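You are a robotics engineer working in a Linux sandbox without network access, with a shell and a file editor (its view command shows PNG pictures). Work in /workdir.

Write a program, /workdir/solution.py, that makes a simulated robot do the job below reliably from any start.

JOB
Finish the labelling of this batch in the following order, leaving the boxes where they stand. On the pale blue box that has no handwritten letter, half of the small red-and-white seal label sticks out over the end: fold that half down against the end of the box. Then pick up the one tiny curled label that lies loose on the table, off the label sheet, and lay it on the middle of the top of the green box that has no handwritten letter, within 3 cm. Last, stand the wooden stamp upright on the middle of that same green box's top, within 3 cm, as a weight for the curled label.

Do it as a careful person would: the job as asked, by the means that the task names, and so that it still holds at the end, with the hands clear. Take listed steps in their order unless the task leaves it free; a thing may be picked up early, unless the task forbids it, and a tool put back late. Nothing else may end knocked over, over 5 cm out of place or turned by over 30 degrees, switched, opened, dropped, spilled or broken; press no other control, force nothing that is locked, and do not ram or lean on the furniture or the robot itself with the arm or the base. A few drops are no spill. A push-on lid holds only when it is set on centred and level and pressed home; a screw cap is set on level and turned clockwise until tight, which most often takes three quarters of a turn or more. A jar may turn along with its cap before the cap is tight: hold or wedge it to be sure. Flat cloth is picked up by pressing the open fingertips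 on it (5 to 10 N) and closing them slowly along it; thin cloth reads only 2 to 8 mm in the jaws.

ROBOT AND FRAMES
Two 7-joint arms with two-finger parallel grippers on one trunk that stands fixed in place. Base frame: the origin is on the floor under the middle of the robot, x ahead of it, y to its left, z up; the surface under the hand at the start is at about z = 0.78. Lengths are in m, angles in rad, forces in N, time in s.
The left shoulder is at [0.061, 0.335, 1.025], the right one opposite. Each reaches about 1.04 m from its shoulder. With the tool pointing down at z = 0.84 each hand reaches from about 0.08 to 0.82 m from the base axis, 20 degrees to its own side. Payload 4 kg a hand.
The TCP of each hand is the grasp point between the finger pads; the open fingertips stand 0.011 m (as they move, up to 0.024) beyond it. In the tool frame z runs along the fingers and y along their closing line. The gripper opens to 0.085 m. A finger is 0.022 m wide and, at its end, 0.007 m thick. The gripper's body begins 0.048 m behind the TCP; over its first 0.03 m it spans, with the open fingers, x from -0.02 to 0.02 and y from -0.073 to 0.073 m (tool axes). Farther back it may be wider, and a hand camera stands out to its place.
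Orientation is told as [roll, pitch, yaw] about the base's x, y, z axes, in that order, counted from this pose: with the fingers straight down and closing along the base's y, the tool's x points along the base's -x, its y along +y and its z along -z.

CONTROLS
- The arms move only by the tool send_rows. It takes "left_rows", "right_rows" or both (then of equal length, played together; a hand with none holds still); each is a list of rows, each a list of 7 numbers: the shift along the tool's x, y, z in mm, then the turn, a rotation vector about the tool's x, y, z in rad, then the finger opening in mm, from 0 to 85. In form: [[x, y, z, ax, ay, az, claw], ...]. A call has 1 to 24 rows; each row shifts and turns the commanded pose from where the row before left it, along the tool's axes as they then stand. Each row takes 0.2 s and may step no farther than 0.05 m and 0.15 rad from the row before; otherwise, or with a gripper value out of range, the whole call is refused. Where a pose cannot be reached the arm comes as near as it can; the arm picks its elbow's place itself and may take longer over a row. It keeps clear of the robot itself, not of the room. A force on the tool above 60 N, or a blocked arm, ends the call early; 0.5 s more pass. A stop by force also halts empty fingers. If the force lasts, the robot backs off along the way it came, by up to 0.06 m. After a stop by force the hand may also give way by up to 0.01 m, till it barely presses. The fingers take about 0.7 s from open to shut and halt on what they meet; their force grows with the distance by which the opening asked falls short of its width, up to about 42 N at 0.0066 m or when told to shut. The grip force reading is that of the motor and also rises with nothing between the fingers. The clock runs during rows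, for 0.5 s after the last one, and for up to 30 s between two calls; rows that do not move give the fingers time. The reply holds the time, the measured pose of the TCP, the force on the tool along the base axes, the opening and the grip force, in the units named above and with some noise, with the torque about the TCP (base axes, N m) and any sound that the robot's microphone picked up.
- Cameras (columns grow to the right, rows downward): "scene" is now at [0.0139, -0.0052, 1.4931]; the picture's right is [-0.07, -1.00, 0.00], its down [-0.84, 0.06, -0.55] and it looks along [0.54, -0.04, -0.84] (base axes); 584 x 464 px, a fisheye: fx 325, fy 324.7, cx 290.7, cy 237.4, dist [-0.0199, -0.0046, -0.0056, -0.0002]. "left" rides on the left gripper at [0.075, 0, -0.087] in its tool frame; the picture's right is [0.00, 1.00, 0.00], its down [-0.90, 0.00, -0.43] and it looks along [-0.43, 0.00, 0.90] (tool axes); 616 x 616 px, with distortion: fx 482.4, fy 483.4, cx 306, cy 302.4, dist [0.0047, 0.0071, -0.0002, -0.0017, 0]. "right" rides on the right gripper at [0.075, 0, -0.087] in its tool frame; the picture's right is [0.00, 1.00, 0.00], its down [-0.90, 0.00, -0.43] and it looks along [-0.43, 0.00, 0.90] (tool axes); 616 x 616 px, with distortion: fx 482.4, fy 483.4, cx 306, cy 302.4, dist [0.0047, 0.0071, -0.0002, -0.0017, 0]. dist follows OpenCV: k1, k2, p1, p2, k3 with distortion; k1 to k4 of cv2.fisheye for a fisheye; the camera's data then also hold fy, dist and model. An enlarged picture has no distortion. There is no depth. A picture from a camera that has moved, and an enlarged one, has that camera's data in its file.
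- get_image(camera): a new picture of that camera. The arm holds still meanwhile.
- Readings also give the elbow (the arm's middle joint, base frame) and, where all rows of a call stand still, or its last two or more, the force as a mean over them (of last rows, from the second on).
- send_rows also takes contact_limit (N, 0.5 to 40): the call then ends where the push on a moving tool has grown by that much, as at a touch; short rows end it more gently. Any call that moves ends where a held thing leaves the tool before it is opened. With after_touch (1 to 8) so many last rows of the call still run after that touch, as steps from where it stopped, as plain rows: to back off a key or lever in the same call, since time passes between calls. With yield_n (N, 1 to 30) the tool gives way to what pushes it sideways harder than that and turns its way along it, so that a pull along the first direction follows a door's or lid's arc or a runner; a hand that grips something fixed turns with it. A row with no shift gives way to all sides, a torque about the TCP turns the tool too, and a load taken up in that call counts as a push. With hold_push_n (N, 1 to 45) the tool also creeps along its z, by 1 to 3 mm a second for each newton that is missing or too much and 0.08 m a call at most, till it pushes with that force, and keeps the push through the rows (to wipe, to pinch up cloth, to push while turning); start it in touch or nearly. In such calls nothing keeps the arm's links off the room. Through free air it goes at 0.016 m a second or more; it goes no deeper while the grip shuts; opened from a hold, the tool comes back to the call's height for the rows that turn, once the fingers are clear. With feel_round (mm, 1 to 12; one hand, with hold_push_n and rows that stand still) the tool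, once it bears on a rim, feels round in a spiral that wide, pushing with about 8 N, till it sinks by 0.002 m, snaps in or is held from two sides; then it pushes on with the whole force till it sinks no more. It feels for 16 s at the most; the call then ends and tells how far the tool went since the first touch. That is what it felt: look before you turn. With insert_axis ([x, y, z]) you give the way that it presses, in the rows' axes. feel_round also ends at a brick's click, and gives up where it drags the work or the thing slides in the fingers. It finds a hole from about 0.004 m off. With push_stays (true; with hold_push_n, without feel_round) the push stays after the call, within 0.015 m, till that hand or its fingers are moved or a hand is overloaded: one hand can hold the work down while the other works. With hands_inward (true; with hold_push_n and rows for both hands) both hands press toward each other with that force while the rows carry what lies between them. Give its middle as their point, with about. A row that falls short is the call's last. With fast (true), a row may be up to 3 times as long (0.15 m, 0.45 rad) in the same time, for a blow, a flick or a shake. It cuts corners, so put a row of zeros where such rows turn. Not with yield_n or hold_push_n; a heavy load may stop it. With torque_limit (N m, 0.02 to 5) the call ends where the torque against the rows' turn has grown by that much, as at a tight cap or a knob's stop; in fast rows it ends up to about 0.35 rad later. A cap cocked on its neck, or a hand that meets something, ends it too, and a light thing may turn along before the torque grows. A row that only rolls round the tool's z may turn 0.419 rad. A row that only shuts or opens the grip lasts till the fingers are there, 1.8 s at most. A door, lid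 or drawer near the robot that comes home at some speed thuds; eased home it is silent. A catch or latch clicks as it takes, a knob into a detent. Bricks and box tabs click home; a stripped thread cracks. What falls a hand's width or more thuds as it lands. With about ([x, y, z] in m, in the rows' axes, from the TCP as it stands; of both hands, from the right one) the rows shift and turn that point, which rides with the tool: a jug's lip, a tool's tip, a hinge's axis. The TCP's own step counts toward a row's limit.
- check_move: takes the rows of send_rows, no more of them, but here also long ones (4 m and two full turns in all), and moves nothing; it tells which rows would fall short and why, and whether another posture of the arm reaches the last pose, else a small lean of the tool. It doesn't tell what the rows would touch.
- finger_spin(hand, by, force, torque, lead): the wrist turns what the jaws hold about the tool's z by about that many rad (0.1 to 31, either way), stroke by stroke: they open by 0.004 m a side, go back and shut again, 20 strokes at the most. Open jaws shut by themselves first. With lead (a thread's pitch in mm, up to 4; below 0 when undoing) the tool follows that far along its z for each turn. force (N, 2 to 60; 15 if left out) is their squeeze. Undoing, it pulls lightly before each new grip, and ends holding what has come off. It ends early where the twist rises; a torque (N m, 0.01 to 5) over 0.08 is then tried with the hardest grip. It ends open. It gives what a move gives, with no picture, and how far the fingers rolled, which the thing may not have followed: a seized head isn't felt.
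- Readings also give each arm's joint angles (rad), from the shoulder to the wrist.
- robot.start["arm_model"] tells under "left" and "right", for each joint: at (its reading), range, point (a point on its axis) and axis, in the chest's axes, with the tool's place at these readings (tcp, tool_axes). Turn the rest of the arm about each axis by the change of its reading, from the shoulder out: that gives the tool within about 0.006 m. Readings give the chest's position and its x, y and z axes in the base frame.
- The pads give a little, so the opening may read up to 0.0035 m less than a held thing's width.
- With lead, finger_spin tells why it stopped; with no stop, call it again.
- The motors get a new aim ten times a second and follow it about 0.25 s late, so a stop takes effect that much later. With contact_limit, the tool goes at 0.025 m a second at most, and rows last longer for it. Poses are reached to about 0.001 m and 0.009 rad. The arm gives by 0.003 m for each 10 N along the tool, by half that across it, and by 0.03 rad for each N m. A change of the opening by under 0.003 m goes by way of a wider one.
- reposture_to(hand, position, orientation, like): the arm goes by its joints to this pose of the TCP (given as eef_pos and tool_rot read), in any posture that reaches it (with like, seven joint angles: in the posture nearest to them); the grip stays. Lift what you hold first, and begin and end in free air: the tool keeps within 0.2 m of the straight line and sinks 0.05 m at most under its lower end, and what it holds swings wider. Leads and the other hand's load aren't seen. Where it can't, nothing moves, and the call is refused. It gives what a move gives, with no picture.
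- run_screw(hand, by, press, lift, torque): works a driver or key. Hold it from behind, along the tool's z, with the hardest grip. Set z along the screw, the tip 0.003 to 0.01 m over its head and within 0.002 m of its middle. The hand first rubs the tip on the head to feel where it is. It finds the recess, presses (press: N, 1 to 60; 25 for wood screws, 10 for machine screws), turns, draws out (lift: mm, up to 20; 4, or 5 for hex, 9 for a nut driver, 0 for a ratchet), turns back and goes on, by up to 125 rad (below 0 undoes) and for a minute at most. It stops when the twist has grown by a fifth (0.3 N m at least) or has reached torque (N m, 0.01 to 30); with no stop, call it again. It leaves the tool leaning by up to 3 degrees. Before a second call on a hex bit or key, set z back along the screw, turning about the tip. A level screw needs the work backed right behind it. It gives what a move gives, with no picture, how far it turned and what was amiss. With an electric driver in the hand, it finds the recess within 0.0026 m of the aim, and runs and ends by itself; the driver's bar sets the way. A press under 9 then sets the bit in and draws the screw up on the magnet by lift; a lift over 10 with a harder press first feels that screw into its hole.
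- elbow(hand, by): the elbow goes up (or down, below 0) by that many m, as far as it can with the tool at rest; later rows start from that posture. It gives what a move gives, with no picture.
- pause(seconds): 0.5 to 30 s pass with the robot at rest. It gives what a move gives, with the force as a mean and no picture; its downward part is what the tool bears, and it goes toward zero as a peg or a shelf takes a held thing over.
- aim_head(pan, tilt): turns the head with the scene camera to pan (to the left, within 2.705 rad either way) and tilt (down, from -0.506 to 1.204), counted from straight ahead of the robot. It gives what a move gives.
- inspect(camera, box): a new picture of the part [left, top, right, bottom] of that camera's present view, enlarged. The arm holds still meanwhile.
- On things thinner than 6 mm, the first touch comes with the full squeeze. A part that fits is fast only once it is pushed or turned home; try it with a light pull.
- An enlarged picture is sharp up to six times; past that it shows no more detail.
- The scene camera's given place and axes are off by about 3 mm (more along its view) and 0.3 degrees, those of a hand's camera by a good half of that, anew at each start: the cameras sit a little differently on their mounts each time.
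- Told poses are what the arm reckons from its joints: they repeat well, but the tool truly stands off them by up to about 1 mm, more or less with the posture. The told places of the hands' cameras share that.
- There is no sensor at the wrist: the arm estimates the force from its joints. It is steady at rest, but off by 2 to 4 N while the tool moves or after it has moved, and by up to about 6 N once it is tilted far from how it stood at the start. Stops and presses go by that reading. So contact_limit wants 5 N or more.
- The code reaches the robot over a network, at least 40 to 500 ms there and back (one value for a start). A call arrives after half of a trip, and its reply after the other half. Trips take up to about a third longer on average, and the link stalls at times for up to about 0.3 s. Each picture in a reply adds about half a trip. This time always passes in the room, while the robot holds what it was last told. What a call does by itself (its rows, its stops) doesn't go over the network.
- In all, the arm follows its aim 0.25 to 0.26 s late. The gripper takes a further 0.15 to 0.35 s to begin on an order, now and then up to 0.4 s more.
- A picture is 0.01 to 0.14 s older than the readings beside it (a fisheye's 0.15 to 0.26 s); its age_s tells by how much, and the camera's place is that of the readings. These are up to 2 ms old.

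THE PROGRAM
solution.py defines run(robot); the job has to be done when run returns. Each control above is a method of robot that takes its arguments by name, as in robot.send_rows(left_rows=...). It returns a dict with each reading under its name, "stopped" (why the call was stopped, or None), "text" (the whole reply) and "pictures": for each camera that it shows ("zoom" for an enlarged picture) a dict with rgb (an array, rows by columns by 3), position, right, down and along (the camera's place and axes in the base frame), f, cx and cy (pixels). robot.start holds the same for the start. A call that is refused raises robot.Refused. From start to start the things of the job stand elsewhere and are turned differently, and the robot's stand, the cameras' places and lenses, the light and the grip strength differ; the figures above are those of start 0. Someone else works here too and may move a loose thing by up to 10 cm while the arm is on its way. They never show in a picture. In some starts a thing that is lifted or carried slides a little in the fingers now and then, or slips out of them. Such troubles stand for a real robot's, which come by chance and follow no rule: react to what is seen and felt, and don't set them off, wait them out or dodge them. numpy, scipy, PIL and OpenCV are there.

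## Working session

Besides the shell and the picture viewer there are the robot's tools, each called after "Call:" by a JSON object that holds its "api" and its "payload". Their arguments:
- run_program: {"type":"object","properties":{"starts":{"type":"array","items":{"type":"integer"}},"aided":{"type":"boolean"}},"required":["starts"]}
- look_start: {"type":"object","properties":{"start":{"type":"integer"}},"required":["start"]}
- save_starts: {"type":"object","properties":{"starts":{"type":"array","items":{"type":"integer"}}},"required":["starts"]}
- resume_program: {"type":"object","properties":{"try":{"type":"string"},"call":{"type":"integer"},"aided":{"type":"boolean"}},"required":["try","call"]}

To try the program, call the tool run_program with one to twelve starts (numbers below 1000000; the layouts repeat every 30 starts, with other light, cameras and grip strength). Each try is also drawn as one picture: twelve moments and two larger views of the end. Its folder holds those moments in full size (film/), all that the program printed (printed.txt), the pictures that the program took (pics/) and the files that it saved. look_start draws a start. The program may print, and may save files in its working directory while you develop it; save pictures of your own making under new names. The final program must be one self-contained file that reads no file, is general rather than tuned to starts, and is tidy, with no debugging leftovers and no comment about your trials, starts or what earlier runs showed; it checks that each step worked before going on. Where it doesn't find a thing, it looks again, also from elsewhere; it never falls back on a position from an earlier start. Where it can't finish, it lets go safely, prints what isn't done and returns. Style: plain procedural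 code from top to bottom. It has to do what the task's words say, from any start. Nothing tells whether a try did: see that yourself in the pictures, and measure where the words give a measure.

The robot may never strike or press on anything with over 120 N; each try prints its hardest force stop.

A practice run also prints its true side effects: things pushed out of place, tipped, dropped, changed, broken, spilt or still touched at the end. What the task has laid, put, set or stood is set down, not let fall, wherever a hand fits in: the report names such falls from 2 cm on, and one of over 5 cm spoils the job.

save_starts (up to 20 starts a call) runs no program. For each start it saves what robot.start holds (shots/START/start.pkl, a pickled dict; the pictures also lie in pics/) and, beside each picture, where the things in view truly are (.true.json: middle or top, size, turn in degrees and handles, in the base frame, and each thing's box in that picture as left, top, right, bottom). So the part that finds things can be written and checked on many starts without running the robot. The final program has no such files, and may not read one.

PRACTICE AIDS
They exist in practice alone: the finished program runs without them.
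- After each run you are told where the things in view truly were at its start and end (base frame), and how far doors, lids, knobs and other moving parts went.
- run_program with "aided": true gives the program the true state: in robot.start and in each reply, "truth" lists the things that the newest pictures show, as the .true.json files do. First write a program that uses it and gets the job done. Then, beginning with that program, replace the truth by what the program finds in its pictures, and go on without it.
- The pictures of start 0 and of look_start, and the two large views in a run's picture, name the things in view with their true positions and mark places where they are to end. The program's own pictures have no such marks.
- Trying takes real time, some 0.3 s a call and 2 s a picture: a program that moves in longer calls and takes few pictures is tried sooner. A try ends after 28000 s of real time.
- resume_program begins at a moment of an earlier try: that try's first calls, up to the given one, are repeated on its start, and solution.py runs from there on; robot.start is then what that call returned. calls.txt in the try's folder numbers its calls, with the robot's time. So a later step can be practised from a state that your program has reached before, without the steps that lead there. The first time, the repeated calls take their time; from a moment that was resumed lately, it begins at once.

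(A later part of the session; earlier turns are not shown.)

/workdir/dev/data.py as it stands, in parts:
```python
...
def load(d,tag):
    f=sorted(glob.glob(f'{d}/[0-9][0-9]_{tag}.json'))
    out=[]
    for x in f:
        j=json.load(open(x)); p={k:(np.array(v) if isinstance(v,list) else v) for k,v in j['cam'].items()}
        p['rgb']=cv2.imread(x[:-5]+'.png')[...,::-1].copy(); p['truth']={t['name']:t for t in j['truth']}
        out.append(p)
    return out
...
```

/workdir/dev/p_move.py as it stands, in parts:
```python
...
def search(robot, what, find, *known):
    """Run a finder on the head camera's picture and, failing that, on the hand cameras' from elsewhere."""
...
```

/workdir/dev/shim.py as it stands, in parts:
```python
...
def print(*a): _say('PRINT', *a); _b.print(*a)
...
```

View /workdir/runs/012_start50/film.png

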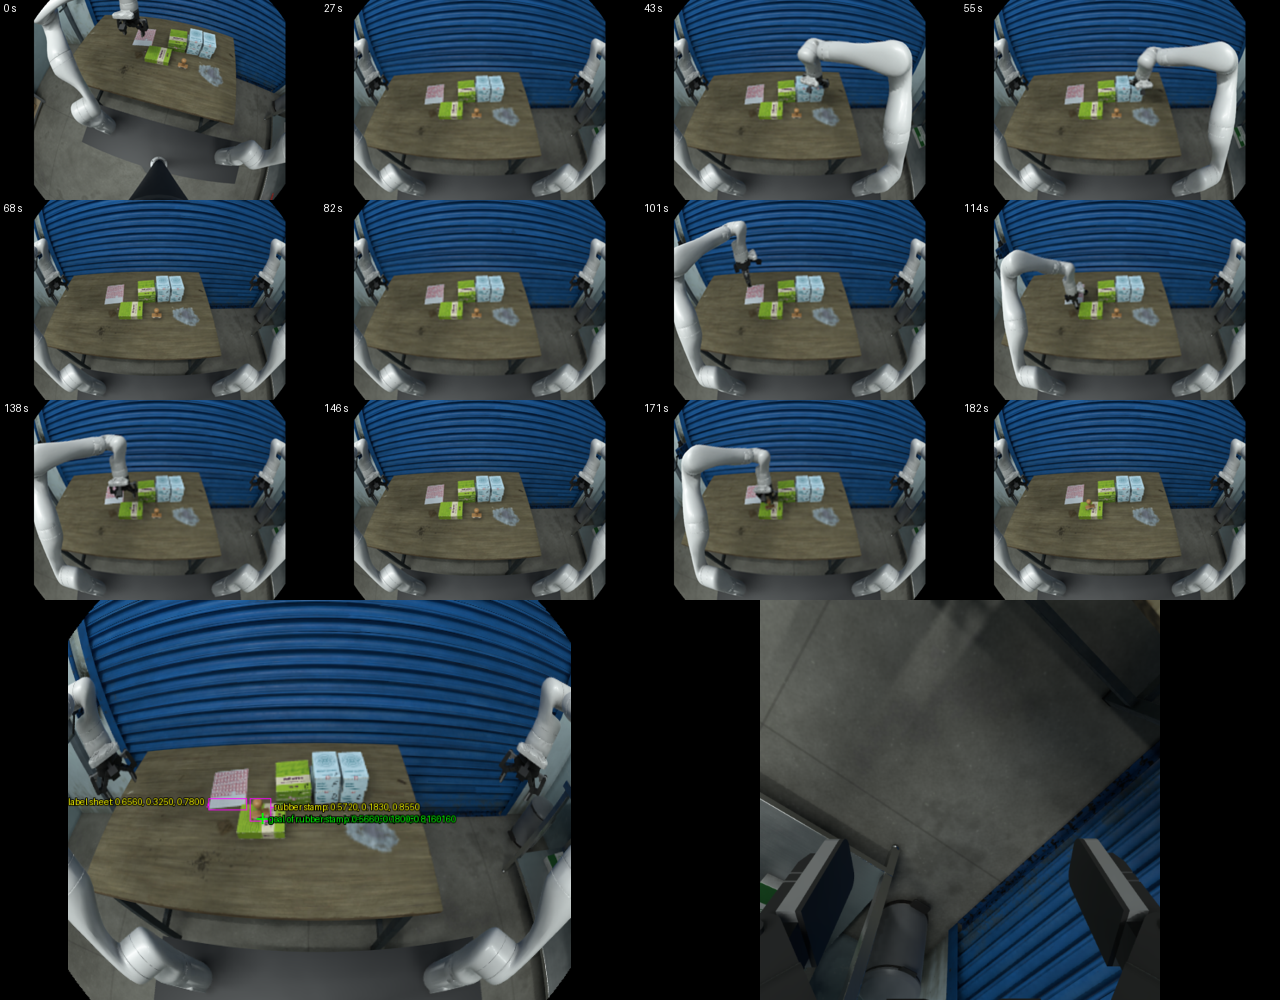

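Call:
{"api": "run_program", "payload": {"starts": [120,123,127,130,132,138,144,149]}}

```text
start 120: the program ran to its end; ended at 140 s after 101 calls; force stops 0; side effects: none; picture: runs/013_start120/film.png
truly, at the start (base frame, m): seal end of the loosely sealed speaker box middle [0.807, -0.221, 0.907], turned to 22.0 degrees (shut 0.0, open 90.0); curled stray label middle [0.738, 0.178, 0.78], turned 115.0 degrees; face of the half-sealed charger box top [0.716, 0.08, 0.816], turned 2.0 degrees; rubber stamp middle [0.428, -0.067, 0.819], turned -90.0 degrees; half-sealed charger box middle [0.716, 0.08, 0.798], turned 2.0 degrees; flap of the half-sealed charger box middle [0.719, 0.006, 0.797], turned to 0.0 degrees (shut 0.0, open 70.0)
truly, at the end (base frame, m): curled stray label middle [0.715, 0.081, 0.816], turned 115.0 degrees; face of the half-sealed charger box top [0.716, 0.08, 0.816], turned 2.0 degrees; rubber stamp middle [0.72, 0.083, 0.855], turned -94.0 degrees
truly, parts that move: seal end of the loosely sealed speaker box turns from 0 (shut) to 90 (open) degrees: 22 at the start, 22 to 90.1 on the way, 90.1 at the end; flap of the half-sealed charger box turns from 0 (shut) to 70 (open) degrees: 0 at the start, 0 to 0 on the way, 0 at the end; seal end of the sealed speaker box marked f turns from 0 (shut) to 90 (open) degrees: 90 at the start, 90 to 90 on the way, 90 at the end; flap of the loosely sealed speaker box turns from 0 (shut) to 70 (open) degrees: -0 at the start, -0 to -0 on the way, -0 at the end; flap of the sealed speaker box marked f turns from 0 (shut) to 70 (open) degrees: -0 at the start, -0 to -0 on the way, -0 at the end; flap of the sealed speaker box marked e turns from 0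 (shut) to 70 (open) degrees: 0 at the start, 0 to 0 on the way, 0 at the end; flap of the sealed speaker box marked d turns from 0 (shut) to 70 (open) degrees: 0 at the start, 0 to 0 on the way, 0 at the end; flap of the sealed charger box marked c turns from 0 (shut) to 70 (open) degrees: 0 at the start, 0 to 0 on the way, 0 at the end
The job is done.

start 123: the program ran to its end; ended at 129 s after 101 calls; force stops 0; side effects: none; picture: runs/013_start123/film.png
truly, at the start (base frame, m): seal end of the loosely sealed speaker box middle [0.707, -0.221, 0.907], turned to 22.0 degrees (shut 0.0, open 90.0); curled stray label middle [0.638, 0.178, 0.78], turned 115.0 degrees; face of the half-sealed charger box top [0.616, 0.08, 0.816], turned 2.0 degrees; rubber stamp middle [0.502, 0.075, 0.819], turned -90.0 degrees; seal label middle [0.705, -0.221, 0.899], turned 95.0 degrees; flap of the loosely sealed speaker box middle [0.707, -0.222, 0.874], turned to -0.0 degrees (shut 0.0, open 70.0); seal label middle [0.707, -0.132, 0.899], turned 94.0 degrees; seal end of the sealed speaker box marked f middle [0.711, -0.132, 0.903], turned to 90.0 degrees (shut 0.0, open 90.0); flap of the sealed speaker box marked f middle [0.708, -0.131, 0.874], turned to -0.0 degrees (shut 0.0, open 70.0); half-sealed charger box middle [0.616, 0.08, 0.798], turned 2.0 degrees; seal label middle [0.707, -0.219, 0.837], turned 96.0 degrees; flap of the half-sealed charger box middle [0.619, 0.006, 0.797], turned to 0.0 degrees (shut 0.0, open 70.0); seal label middle [0.707, -0.129, 0.837], turned 97.0 degrees; flap of the sealed speaker box marked e middle [0.708, -0.216, 0.812], turned to 0.0 degrees (shut 0.0, open 70.0); curled stray label end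 middle [0.644, 0.181, 0.784], turned to -64.0 degrees (shut 0.0, open 90.0); seal label middle [0.621, 0.004, 0.785], turned 2.0 degrees
truly, at the end (base frame, m): curled stray label middle [0.619, 0.083, 0.816], turned 114.0 degrees; face of the half-sealed charger box top [0.616, 0.08, 0.816], turned 2.0 degrees; rubber stamp middle [0.623, 0.086, 0.855], turned -84.0 degrees; flap of the loosely sealed speaker box middle [0.707, -0.222, 0.874], turned to -0.0 degrees (shut 0.0, open 70.0)
truly, parts that move: seal end of the loosely sealed speaker box turns from 0 (shut) to 90 (open) degrees: 22 at the start, 22 to 90.1 on the way, 90.1 at the end; flap of the loosely sealed speaker box turns from 0 (shut) to 70 (open) degrees: -0 at the start, -0 to -0 on the way, -0 at the end; seal end of the sealed speaker box marked f turns from 0 (shut) to 90 (open) degrees: 90 at the start, 90 to 90 on the way, 90 at the end; flap of the sealed speaker box marked f turns from 0 (shut) to 70 (open) degrees: -0 at the start, -0 to -0 on the way, -0 at the end; flap of the half-sealed charger box turns from 0 (shut) to 70 (open) degrees: 0 at the start, 0 to 0 on the way, 0 at the end; flap of the sealed speaker box marked e turns from 0 (shut) to 70 (open) degrees: 0 at the start, 0 to 0 on the way, -0 at the end; curled stray label end turns from 0 (shut) to 90 (open) degrees: -64 at the start, -89.7 to -0.3 on the way, -0.4 at the end; flap of the sealed speaker box marked d turns from 0 (shut) to 70 (open) degrees: 0 at the start, 0 to 0 on the way, 0 at the end
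The job is done.

start 127: the program ran to its end; ended at 148 s after 101 calls; force stops 0; side effects: none; picture: runs/013_start127/film.png
truly, at the start (base frame, m): seal end of the loosely sealed speaker box middle [0.657, -0.321, 0.907], turned to 22.0 degrees (shut 0.0, open 90.0); curled stray label middle [0.588, 0.078, 0.78], turned 115.0 degrees; face of the half-sealed charger box top [0.566, -0.02, 0.816], turned 2.0 degrees; rubber stamp middle [0.335, -0.109, 0.819], turned -90.0 degrees; seal label middle [0.655, -0.321, 0.899], turned 95.0 degrees; flap of the loosely sealed speaker box middle [0.657, -0.322, 0.874], turned to -0.0 degrees (shut 0.0, open 70.0); seal label middle [0.657, -0.232, 0.899], turned 94.0 degrees; seal end of the sealed speaker box marked f middle [0.661, -0.232, 0.903], turned to 90.0 degrees (shut 0.0, open 90.0); flap of the sealed speaker box marked f middle [0.658, -0.231, 0.874], turned to -0.0 degrees (shut 0.0, open 70.0); seal label middle [0.657, -0.319, 0.837], turned 96.0 degrees; half-sealed charger box middle [0.566, -0.02, 0.798], turned 2.0 degrees; flap of the sealed speaker box marked e middle [0.658, -0.316, 0.812], turned to 0.0 degrees (shut 0.0, open 70.0); seal label middle [0.657, -0.229, 0.837], turned 97.0 degrees; flap of the half-sealed charger box middle [0.569, -0.094, 0.797], turned to 0.0 degrees (shut 0.0, open 70.0); curled stray label end middle [0.594, 0.081, 0.784], turned to -64.0 degrees (shut 0.0, open 90.0); loosely sealed speaker box middle [0.722, -0.316, 0.872], turned -85.0 degrees
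truly, at the end (base frame, m): curled stray label middle [0.565, -0.019, 0.816], turned 114.0 degrees; face of the half-sealed charger box top [0.566, -0.02, 0.816], turned 2.0 degrees; rubber stamp middle [0.571, -0.015, 0.856], turned -97.0 degrees; flap of the loosely sealed speaker box middle [0.657, -0.322, 0.874], turned to -0.0 degrees (shut 0.0, open 70.0); flap of the sealed speaker box marked e middle [0.658, -0.316, 0.812], turned to 0.0 degrees (shut 0.0, open 70.0); loosely sealed speaker box middle [0.722, -0.316, 0.872], turned -85.0 degrees; flap of the sealed speaker box marked f middle [0.658, -0.231, 0.874], turned to -0.0 degrees (shut 0.0, open 70.0); sealed speaker box marked e middle [0.723, -0.31, 0.811], turned -84.0 degrees; flap of the sealed speaker box marked d middle [0.659, -0.23, 0.812], turned to 0.0 degrees (shut 0.0, open 70.0)
truly, parts that move: seal end of the loosely sealed speaker box turns from 0 (shut) to 90 (open) degrees: 22 at the start, 22 to 90.2 on the way, 90.1 at the end; flap of the loosely sealed speaker box turns from 0 (shut) to 70 (open) degrees: -0 at the start, -0 to -0 on the way, -0 at the end; seal end of the sealed speaker box marked f turns from 0 (shut) to 90 (open) degrees: 90 at the start, 90 to 90 on the way, 90 at the end; flap of the sealed speaker box marked f turns from 0 (shut) to 70 (open) degrees: -0 at the start, -0 to -0 on the way, -0 at the end; flap of the sealed speaker box marked e turns from 0 (shut) to 70 (open) degrees: 0 at the start, 0 to 0 on the way, 0 at the end; flap of the half-sealed charger box turns from 0 (shut) to 70 (open) degrees: 0 at the start, 0 to 0 on the way, 0 at the end; curled stray label end turns from 0 (shut) to 90 (open) degrees: -64 at the start, -93 to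 -11.6 on the way, -12.6 at the end; flap of the sealed speaker box marked d turns from 0 (shut) to 70 (open) degrees: 0 at the start, 0 to 0 on the way, 0 at the end
The job is done.

start 130: the program ran to its end; ended at 148 s after 101 calls; force stops 0; side effects: none; picture: runs/013_start130/film.png
truly, at the start (base frame, m): curled stray label middle [0.738, 0.128, 0.78], turned 115.0 degrees; face of the half-sealed charger box top [0.716, 0.03, 0.816], turned 2.0 degrees; rubber stamp middle [0.757, -0.223, 0.819], turned -90.0 degrees; half-sealed charger box middle [0.716, 0.03, 0.798], turned 2.0 degrees; flap of the half-sealed charger box middle [0.719, -0.044, 0.797], turned to 0.0 degrees (shut 0.0, open 70.0); curled stray label end middle [0.744, 0.131, 0.784], turned to -64.0 degrees (shut 0.0, open 90.0); flap of the loosely sealed speaker box middle [0.807, -0.272, 0.874], turned to -0.0 degrees (shut 0.0, open 70.0); seal label middle [0.807, -0.269, 0.837], turned 96.0 degrees; seal label middle [0.798, -0.058, 0.82], turned -83.0 degrees; flap of the sealed charger box marked c middle [0.802, -0.072, 0.832], turned to 0.0 degrees (shut 0.0, open 70.0); flap of the sealed speaker box marked f middle [0.808, -0.181, 0.874], turned to -0.0 degrees (shut 0.0, open 70.0); seal label middle [0.796, -0.069, 0.811], turned 97.0 degrees; seal end of the sealed charger box marked b middle [0.801, -0.069, 0.816], turned to 90.3 degrees (shut 0.0, open 90.0)
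truly, at the end (base frame, m): curled stray label middle [0.713, 0.029, 0.816], turned 115.0 degrees; face of the half-sealed charger box top [0.716, 0.03, 0.816], turned 2.0 degrees; rubber stamp middle [0.716, 0.034, 0.855], turned -70.0 degrees
truly, parts that move: flap of the half-sealed charger box turns from 0 (shut) to 70 (open) degrees: 0 at the start, 0 to 0 on the way, 0 at the end; curled stray label end turns from 0 (shut) to 90 (open) degrees: -64 at the start, -91.1 to 0 on the way, 0 at the end; flap of the loosely sealed speaker box turns from 0 (shut) to 70 (open) degrees: -0 at the start, -0 to -0 on the way, -0 at the end; flap of the sealed charger box marked c turns from 0 (shut) to 70 (open) degrees: 0 at the start, 0 to 0 on the way, 0 at the end; flap of the sealed speaker box marked f turns from 0 (shut) to 70 (open) degrees: -0 at the start, -0 to -0 on the way, -0 at the end; seal end of the sealed charger box marked b turns from 0 (shut) to 90 (open) degrees: 90.3 at the start, 90.3 to 90.3 on the way, 90.3 at the end; seal end of the loosely sealed speaker box turns from 0 (shut) to 90 (open) degrees: 22 at the start, 22 to 90.2 on the way, 90.1 at the end; flap of the sealed speaker box marked e turns from 0 (shut) to 70 (open) degrees: 0 at the start, 0 to 0 on the way, -0 at the end
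The job is done.

start 132: the program ran to its end; ended at 173 s after 101 calls; force stops 0; side effects: none; picture: runs/013_start132/film.png
truly, at the start (base frame, m): seal end of the loosely sealed speaker box middle [0.707, -0.271, 0.907], turned to 22.0 degrees (shut 0.0, open 90.0); curled stray label middle [0.638, 0.128, 0.78], turned 115.0 degrees; face of the half-sealed charger box top [0.616, 0.03, 0.816], turned 2.0 degrees; rubber stamp middle [0.474, -0.236, 0.819], turned -90.0 degrees; seal label middle [0.705, -0.271, 0.899], turned 95.0 degrees; seal label middle [0.707, -0.182, 0.899], turned 94.0 degrees; seal end of the sealed speaker box marked f middle [0.711, -0.182, 0.903], turned to 90.0 degrees (shut 0.0, open 90.0); half-sealed charger box middle [0.616, 0.03, 0.798], turned 2.0 degrees; flap of the loosely sealed speaker box middle [0.707, -0.272, 0.874], turned to -0.0 degrees (shut 0.0, open 70.0); flap of the sealed speaker box marked f middle [0.708, -0.181, 0.874], turned to -0.0 degrees (shut 0.0, open 70.0); flap of the half-sealed charger box middle [0.619, -0.044, 0.797], turned to 0.0 degrees (shut 0.0, open 70.0); seal label middle [0.621, -0.046, 0.785], turned 2.0 degrees; seal label middle [0.707, -0.269, 0.837], turned 96.0 degrees; seal label middle [0.707, -0.179, 0.837], turned 97.0 degrees; curled stray label end middle [0.644, 0.131, 0.784], turned to -64.0 degrees (shut 0.0, open 90.0); flap of the sealed charger box marked c middle [0.702, -0.072, 0.832], turned to 0.0 degrees (shut 0.0, open 70.0)
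truly, at the end (base frame, m): curled stray label middle [0.615, 0.031, 0.816], turned 115.0 degrees; face of the half-sealed charger box top [0.616, 0.03, 0.816], turned 2.0 degrees; rubber stamp middle [0.619, 0.037, 0.855], turned -71.0 degrees; flap of the loosely sealed speaker box middle [0.707, -0.272, 0.874], turned to -0.0 degrees (shut 0.0, open 70.0); flap of the sealed speaker box marked e middle [0.708, -0.266, 0.812], turned to -0.0 degrees (shut 0.0, open 70.0)
truly, parts that move: seal end of the loosely sealed speaker box turns from 0 (shut) to 90 (open) degrees: 22 at the start, 22 to 90.9 on the way, 90.3 at the end; seal end of the sealed speaker box marked f turns from 0 (shut) to 90 (open) degrees: 90 at the start, 90 to 90 on the way, 90 at the end; flap of the loosely sealed speaker box turns from 0 (shut) to 70 (open) degrees: -0 at the start, -0 to -0 on the way, -0 at the end; flap of the sealed speaker box marked f turns from 0 (shut) to 70 (open) degrees: -0 at the start, -0 to -0 on the way, -0 at the end; flap of the half-sealed charger box turns from 0 (shut) to 70 (open) degrees: 0 at the start, 0 to 0 on the way, 0 at the end; curled stray label end turns from 0 (shut) to 90 (open) degrees: -64 at the start, -91.3 to 0.1 on the way, -0.1 at the end; flap of the sealed charger box marked c turns from 0 (shut) to 70 (open) degrees: 0 at the start, 0 to 0 on the way, 0 at the end; flap of the sealed speaker box marked e turns from 0 (shut) to 70 (open) degrees: 0 at the start, 0 to 0 on the way, -0 at the end
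The job is done.

start 138: the program ran to its end; ended at 130 s after 101 calls; force stops 0; side effects: none; picture: runs/013_start138/film.png
truly, at the start (base frame, m): seal end of the loosely sealed speaker box middle [0.707, -0.321, 0.907], turned to 22.0 degrees (shut 0.0, open 90.0); curled stray label middle [0.638, 0.078, 0.78], turned 115.0 degrees; face of the half-sealed charger box top [0.616, -0.02, 0.816], turned 2.0 degrees; rubber stamp middle [0.517, -0.154, 0.819], turned -90.0 degrees; seal label middle [0.705, -0.321, 0.899], turned 95.0 degrees; seal label middle [0.707, -0.232, 0.899], turned 94.0 degrees; seal end of the sealed speaker box marked f middle [0.711, -0.232, 0.903], turned to 90.0 degrees (shut 0.0, open 90.0); flap of the loosely sealed speaker box middle [0.707, -0.322, 0.874], turned to -0.0 degrees (shut 0.0, open 70.0); flap of the sealed speaker box marked f middle [0.708, -0.231, 0.874], turned to -0.0 degrees (shut 0.0, open 70.0); seal label middle [0.707, -0.319, 0.837], turned 96.0 degrees; seal label middle [0.707, -0.229, 0.837], turned 97.0 degrees; flap of the sealed speaker box marked e middle [0.708, -0.316, 0.812], turned to 0.0 degrees (shut 0.0, open 70.0); flap of the sealed speaker box marked d middle [0.709, -0.23, 0.812], turned to 0.0 degrees (shut 0.0, open 70.0); rear flap of the half-sealed charger box middle [0.613, 0.054, 0.796], turned to 0.0 degrees (shut 0.0, open 70.0); half-sealed charger box middle [0.616, -0.02, 0.798], turned 2.0 degrees; loosely sealed speaker box middle [0.772, -0.316, 0.872], turned -85.0 degrees
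truly, at the end (base frame, m): curled stray label middle [0.611, -0.02, 0.816], turned 115.0 degrees; face of the half-sealed charger box top [0.616, -0.02, 0.816], turned 2.0 degrees; rubber stamp middle [0.616, -0.017, 0.855], turned -82.0 degrees; flap of the loosely sealed speaker box middle [0.707, -0.322, 0.874], turned to -0.0 degrees (shut 0.0, open 70.0); flap of the sealed speaker box marked e middle [0.708, -0.316, 0.812], turned to 0.0 degrees (shut 0.0, open 70.0); loosely sealed speaker box middle [0.772, -0.316, 0.872], turned -85.0 degrees; flap of the sealed speaker box marked f middle [0.708, -0.231, 0.874], turned to -0.0 degrees (shut 0.0, open 70.0)
truly, parts that move: seal end of the loosely sealed speaker box turns from 0 (shut) to 90 (open) degrees: 22 at the start, 22 to 90 on the way, 90 at the end; seal end of the sealed speaker box marked f turns from 0 (shut) to 90 (open) degrees: 90 at the start, 90 to 90 on the way, 90 at the end; flap of the loosely sealed speaker box turns from 0 (shut) to 70 (open) degrees: -0 at the start, -0 to -0 on the way, -0 at the end; flap of the sealed speaker box marked f turns from 0 (shut) to 70 (open) degrees: -0 at the start, -0 to -0 on the way, -0 at the end; flap of the sealed speaker box marked e turns from 0 (shut) to 70 (open) degrees: 0 at the start, 0 to 0 on the way, 0 at the end; flap of the sealed speaker box marked d turns from 0 (shut) to 70 (open) degrees: 0 at the start, 0 to 0 on the way, 0 at the end; rear flap of the half-sealed charger box turns from 0 (shut) to 70 (open) degrees: 0 at the start, 0 to 0 on the way, 0 at the end; flap of the half-sealed charger box turns from 0 (shut) to 70 (open) degrees: 0 at the start, 0 to 0 on the way, 0 at the end
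The job is done.

start 144: the program ran to its end; ended at 163 s after 101 calls; force stops 0; side effects: none; picture: runs/013_start144/film.png
truly, at the start (base frame, m): seal end of the loosely sealed speaker box middle [0.657, -0.121, 0.907], turned to 22.0 degrees (shut 0.0, open 90.0); curled stray label middle [0.588, 0.278, 0.78], turned 115.0 degrees; face of the half-sealed charger box top [0.566, 0.18, 0.816], turned 2.0 degrees; rubber stamp middle [0.372, 0.154, 0.819], turned -90.0 degrees; seal label middle [0.655, -0.121, 0.899], turned 95.0 degrees; flap of the loosely sealed speaker box middle [0.657, -0.122, 0.874], turned to -0.0 degrees (shut 0.0, open 70.0); seal label middle [0.657, -0.032, 0.899], turned 94.0 degrees; seal end of the sealed speaker box marked f middle [0.661, -0.032, 0.903], turned to 90.0 degrees (shut 0.0, open 90.0); seal label middle [0.657, -0.119, 0.837], turned 96.0 degrees; flap of the sealed speaker box marked f middle [0.658, -0.031, 0.874], turned to -0.0 degrees (shut 0.0, open 70.0); flap of the sealed speaker box marked e middle [0.658, -0.116, 0.812], turned to 0.0 degrees (shut 0.0, open 70.0); half-sealed charger box middle [0.566, 0.18, 0.798], turned 2.0 degrees; seal label middle [0.657, -0.029, 0.837], turned 97.0 degrees; loosely sealed speaker box middle [0.722, -0.116, 0.872], turned -85.0 degrees; pocket speaker middle [0.728, -0.116, 0.867], turned -85.0 degrees; flap of the half-sealed charger box middle [0.569, 0.106, 0.797], turned to 0.0 degrees (shut 0.0, open 70.0)
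truly, at the end (base frame, m): curled stray label middle [0.566, 0.181, 0.816], turned 116.0 degrees; face of the half-sealed charger box top [0.566, 0.18, 0.816], turned 2.0 degrees; rubber stamp middle [0.572, 0.182, 0.855], turned -77.0 degrees; end of the label in the first column of the first  middle [0.692, 0.392, 0.781], turned to -0.0 degrees (shut 0.0, open 90.0); label in the first column of the first row middle [0.701, 0.393, 0.781], turned -83.0 degrees; end of the label in the second column of the first middle [0.694, 0.378, 0.781], turned to -0.0 degrees (shut 0.0, open 90.0); end of the label in the first column of the second middle [0.711, 0.394, 0.781], turned to 0.0 degrees (shut 0.0, open 90.0); label in the second column of the first row middle [0.703, 0.379, 0.781], turned -83.0 degrees; end of the label in the third column of the first  middle [0.695, 0.365, 0.781], turned to -0.0 degrees (shut 0.0, open 90.0); label in the first column of the second row middle [0.72, 0.395, 0.781], turned -83.0 degrees; end of the label in the second column of the secon middle [0.713, 0.381, 0.781], turned to 0.0 degrees (shut 0.0, open 90.0); label sheet middle [0.656, 0.325, 0.78], turned -83.0 degrees; label in the third column of the first row middle [0.704, 0.366, 0.781], turned -83.0 degrees; end of the label in the first column of the third  middle [0.731, 0.397, 0.781], turned to 0.0 degrees (shut 0.0, open 90.0); label in the second column of the second row middle [0.722, 0.382, 0.781], turned -83.0 degrees; end of the label in the fourth column of the first middle [0.697, 0.351, 0.781], turned to -0.0 degrees (shut 0.0, open 90.0)
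truly, parts that move: seal end of the loosely sealed speaker box turns from 0 (shut) to 90 (open) degrees: 22 at the start, 22 to 89.7 on the way, 89.7 at the end; flap of the loosely sealed speaker box turns from 0 (shut) to 70 (open) degrees: -0 at the start, -0 to -0 on the way, -0 at the end; seal end of the sealed speaker box marked f turns from 0 (shut) to 90 (open) degrees: 90 at the start, 90 to 90 on the way, 90 at the end; flap of the sealed speaker box marked f turns from 0 (shut) to 70 (open) degrees: -0 at the start, -0 to -0 on the way, -0 at the end; flap of the sealed speaker box marked e turns from 0 (shut) to 70 (open) degrees: 0 at the start, 0 to 0 on the way, 0 at the end; flap of the half-sealed charger box turns from 0 (shut) to 70 (open) degrees: 0 at the start, 0 to 0 on the way, 0 at the end; flap of the sealed speaker box marked d turns from 0 (shut) to 70 (open) degrees: 0 at the start, 0 to 0 on the way, 0 at the end; end of the label in the first column of the first  turns from 0 (shut) to 90 (open) degrees: -0 at the start, -0 to -0 on the way, -0 at the end
The job is done.

start 149: the program ran to its end; ended at 162 s after 101 calls; force stops 0; side effects: none; picture: runs/013_start149/film.png
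truly, at the start (base frame, m): seal end of the loosely sealed speaker box middle [0.707, -0.271, 0.907], turned to 22.0 degrees (shut 0.0, open 90.0); curled stray label middle [0.638, 0.128, 0.78], turned 115.0 degrees; face of the half-sealed charger box top [0.616, 0.03, 0.816], turned 2.0 degrees; rubber stamp middle [0.414, -0.189, 0.819], turned -90.0 degrees; seal label middle [0.705, -0.271, 0.899], turned 95.0 degrees; flap of the loosely sealed speaker box middle [0.707, -0.272, 0.874], turned to -0.0 degrees (shut 0.0, open 70.0); seal label middle [0.707, -0.182, 0.899], turned 94.0 degrees; seal end of the sealed speaker box marked f middle [0.711, -0.182, 0.903], turned to 90.0 degrees (shut 0.0, open 90.0); flap of the sealed speaker box marked f middle [0.708, -0.181, 0.874], turned to -0.0 degrees (shut 0.0, open 70.0); seal label middle [0.707, -0.269, 0.837], turned 96.0 degrees; seal label middle [0.707, -0.179, 0.837], turned 97.0 degrees; flap of the sealed speaker box marked e middle [0.708, -0.266, 0.812], turned to 0.0 degrees (shut 0.0, open 70.0); flap of the sealed speaker box marked d middle [0.709, -0.18, 0.812], turned to 0.0 degrees (shut 0.0, open 70.0); half-sealed charger box middle [0.616, 0.03, 0.798], turned 2.0 degrees; loosely sealed speaker box middle [0.772, -0.266, 0.872], turned -85.0 degrees; pocket speaker middle [0.778, -0.266, 0.867], turned -85.0 degrees
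truly, at the end (base frame, m): curled stray label middle [0.615, 0.03, 0.816], turned 113.0 degrees; face of the half-sealed charger box top [0.616, 0.03, 0.816], turned 2.0 degrees; rubber stamp middle [0.621, 0.034, 0.855], turned -79.0 degrees; flap of the loosely sealed speaker box middle [0.707, -0.272, 0.874], turned to -0.0 degrees (shut 0.0, open 70.0); flap of the sealed speaker box marked e middle [0.708, -0.266, 0.812], turned to 0.0 degrees (shut 0.0, open 70.0)
truly, parts that move: seal end of the loosely sealed speaker box turns from 0 (shut) to 90 (open) degrees: 22 at the start, 22 to 90 on the way, 90 at the end; flap of the loosely sealed speaker box turns from 0 (shut) to 70 (open) degrees: -0 at the start, -0 to -0 on the way, -0 at the end; seal end of the sealed speaker box marked f turns from 0 (shut) to 90 (open) degrees: 90 at the start, 90 to 90 on the way, 90 at the end; flap of the sealed speaker box marked f turns from 0 (shut) to 70 (open) degrees: -0 at the start, -0 to -0 on the way, -0 at the end; flap of the sealed speaker box marked e turns from 0 (shut) to 70 (open) degrees: 0 at the start, 0 to 0 on the way, 0 at the end; flap of the sealed speaker box marked d turns from 0 (shut) to 70 (open) degrees: 0 at the start, 0 to 0 on the way, 0 at the end; flap of the half-sealed charger box turns from 0 (shut) to 70 (open) degrees: 0 at the start, 0 to 0 on the way, 0 at the end; flap of the sealed charger box marked c turns from 0 (shut) to 70 (open) degrees: 0 at the start, 0 to 0 on the way, 0 at the end
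The job is done.
```

```bash
cd /workdir; ls runs/012_start50 runs/012_start50/film | head -50
```

```text
runs/012_start50:
calls.txt
film
film.png
log.txt
pics
printed.txt
solution.py

runs/012_start50/film:
00_0s.png
01_27s.png
02_43s.png
03_55s.png
04_68s.png
05_82s.png
06_101s.png
07_114s.png
08_138s.png
09_146s.png
10_171s.png
11_182s.png
```

```bash
cd /workdir && cat > dev/summ.py <<'EOF'
import sys,re,glob,json,numpy as np
def nums(l): return [float(x) for x in re.findall(r'-?\d+\.\d*(?:e-?\d+)?',l.replace('float64',''))]
for d in sorted(sum((glob.glob('runs/'+a+'*') for a in sys.argv[1:]),[])):
    n=int(d.split('start')[1]); L=open(d+'/log.txt').read().split('\n')
    T={}
    for f in glob.glob(f'shots/{n%30}/pics/*.true.json'):
        j=json.load(open(f)); T.update({t['name']:t for t in (j if isinstance(j,list) else j['things'])})
    g=lambda k:[nums(l) for l in L if l.startswith('   = '+k)]
    st=[v for v in g('measure_stamp') if v[2]<.79]; s0=T.get('rubber stamp',{}).get('centre',[0,0])
    lb=g('measure_label'); l0=T.get('curled stray label',{}).get('centre',[0,0])
    w=[float(re.search(r' w (\S+)',l).group(1)) for l in L if re.search(r'move<(shift<)?stand_stamp',l)]
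    J=np.array([eval(re.search(r'J (\[.*?\])',l).group(1)) for l in L if ' J [' in l])
    plan=[l for l in L if 'plan_grip' in l]
    print(d[5:],'seal q',[round(v[-1],2) for v in g('measure_seal')],'slope',[round(v[4],2) for v in g('measure_seal')[-2:]],'ink',[round(v[0]*1e6) for v in g('seal_box_ink')+g('green_box_ink')],'cov',round(min(v[0] for v in g('cover')),2) if g('cover') else None,
      'lab q',[round(v[-1],2) for v in lb],'dl',np.round((np.array(lb[0][:2])-l0[:2])*1000) if lb else None,'st q',[round(v[-1],2) for v in st+g('measure_stamp')[-1:]],'ds',[np.round((np.array(v[:2])-s0[:2])*1000).tolist() for v in st[-1:]],
      'Jmax',np.abs(J).max(0)[[0,2,3,5,6]].tolist(),[(p.split("'")[1][0],round(nums(p)[1],2)) for p in plan])
    for l in L:
        if 'PRINT Tr' in l or 'PRINT N' in l or 'PRINT W' in l or 'REFUSED' in l: print('     ',l[:200])
EOF
python3 dev/summ.py 012 013
```

```text
012_start50 seal q [0.87, 0.88, 0.64, 0.94, 0.9] slope [1.14, 0.06] ink [0, 55, 0] cov 0.94 lab q [0.9, 0.75] dl [5. 4.] st q [0.91, 0.93, 0.92] ds [[1.0, 1.0]] Jmax [0.9, 0.6, 1.6, 1.5, 2.7] [('l', 0.0)]Traceback (most recent call last):
  File "/workdir/dev/summ.py", line 14, in <module>
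    print(d[5:],'seal q',[round(v[-1],2) for v in g('measure_seal')],'slope',[round(v[4],2) for v in g('measure_seal')[-2:]],'ink',[round(v[0]*1e6) for v in g('seal_box_ink')+g('green_box_ink')],'cov',round(min(v[0] for v in g('cover')),2) if g('cover') else None,
                                                                                                                                          ~^^^
IndexError: list index out of range
```

```bash
cd /workdir && sed -i "s/r'-?\\\\d+\\\\.\\\\d\*(?:e-?\\\\d+)?'/r'-?\\\\d+\\\\.?\\\\d*(?:e-?\\\\d+)?'/" dev/summ.py && grep -n "def nums" dev/summ.py && python3 dev/summ.py 013
```

```text
2:def nums(l): return [float(x) for x in re.findall(r'-?\d+\.?\d*(?:e-?\d+)?',l.replace('float64',''))]
013_start120 seal q [0.93, 0.93, 0.44, 0.95, 0.92] slope [1.14, 0.08] ink [65, 4, 0] cov 0.93 lab q [0.91, 0.72] dl [5. 1.] st q [0.9, 0.87, 0.85] ds [[-1.0, -1.0]] Jmax [0.9, 0.8, 2.1, 1.8, 2.7] [('r', -0.31)]
013_start123 seal q [0.89, 0.88, 0.45, 0.9, 0.87] slope [1.08, 0.13] ink [60, 0, 0] cov 0.92 lab q [0.91, 0.73] dl [5. 4.] st q [0.88, 0.89, 0.88] ds [[2.0, 2.0]] Jmax [0.9, 0.6, 1.6, 1.7, 2.7] [('l', 0.0)]
013_start127 seal q [0.93, 0.92, 0.8, 0.94, 0.91] slope [1.14, 0.08] ink [68, 7, 102, 0] cov 0.95 lab q [0.9, 0.82] dl [ 7. -1.] st q [0.91, 0.92, 0.9] ds [[-1.0, 0.0]] Jmax [0.8, 0.8, 2.1, 1.7, 2.7] [('r', 0.0)]
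013_start130 seal q [0.9, 0.89, 0.44, 0.93, 0.89] slope [1.11, 0.1] ink [64, 2, 0] cov 0.94 lab q [0.91, 0.77] dl [2. 2.] st q [0.9, 0.89, 0.88] ds [[1.0, -0.0]] Jmax [0.9, 0.7, 1.3, 1.8, 2.7] [('r', -0.23)]
013_start132 seal q [0.89, 0.88, 0.44, 0.91, 0.88] slope [1.08, 0.11] ink [57, 0, 0] cov 0.94 lab q [0.91, 0.75] dl [4. 3.] st q [0.9, 0.92, 0.9] ds [[1.0, 3.0]] Jmax [0.9, 0.7, 1.9, 1.7, 2.7] [('r', 0.0)]
013_start138 seal q [0.91, 0.87, 0.72, 0.94, 0.9] slope [1.16, 0.06] ink [61, 0, 83, 0] cov 0.95 lab q [0.91, 0.76] dl [-0. -0.] st q [0.9, 0.91, 0.89] ds [[-1.0, 1.0]] Jmax [0.9, 0.7, 1.6, 1.7, 2.8] [('r', 0.0)]
013_start144 seal q [0.85, 0.9, 0.71, 0.92, 0.89] slope [1.14, 0.1] ink [63, 0, 89, 0] cov 0.93 lab q [0.9, 0.67] dl [5. 3.] st q [0.9, 0.92, 0.9] ds [[1.0, 0.0]] Jmax [0.9, 0.7, 2.1, 1.5, 2.7] [('l', 0.0)]
013_start149 seal q [0.92, 0.9, 0.76, 0.94, 0.9] slope [1.12, 0.08] ink [65, 0, 85, 0] cov 0.94 lab q [0.92, 0.78] dl [4. 2.] st q [0.9, 0.91, 0.89] ds [[-1.0, -1.0]] Jmax [0.9, 0.7, 2.0, 1.7, 2.7] [('r', 0.0)]
```

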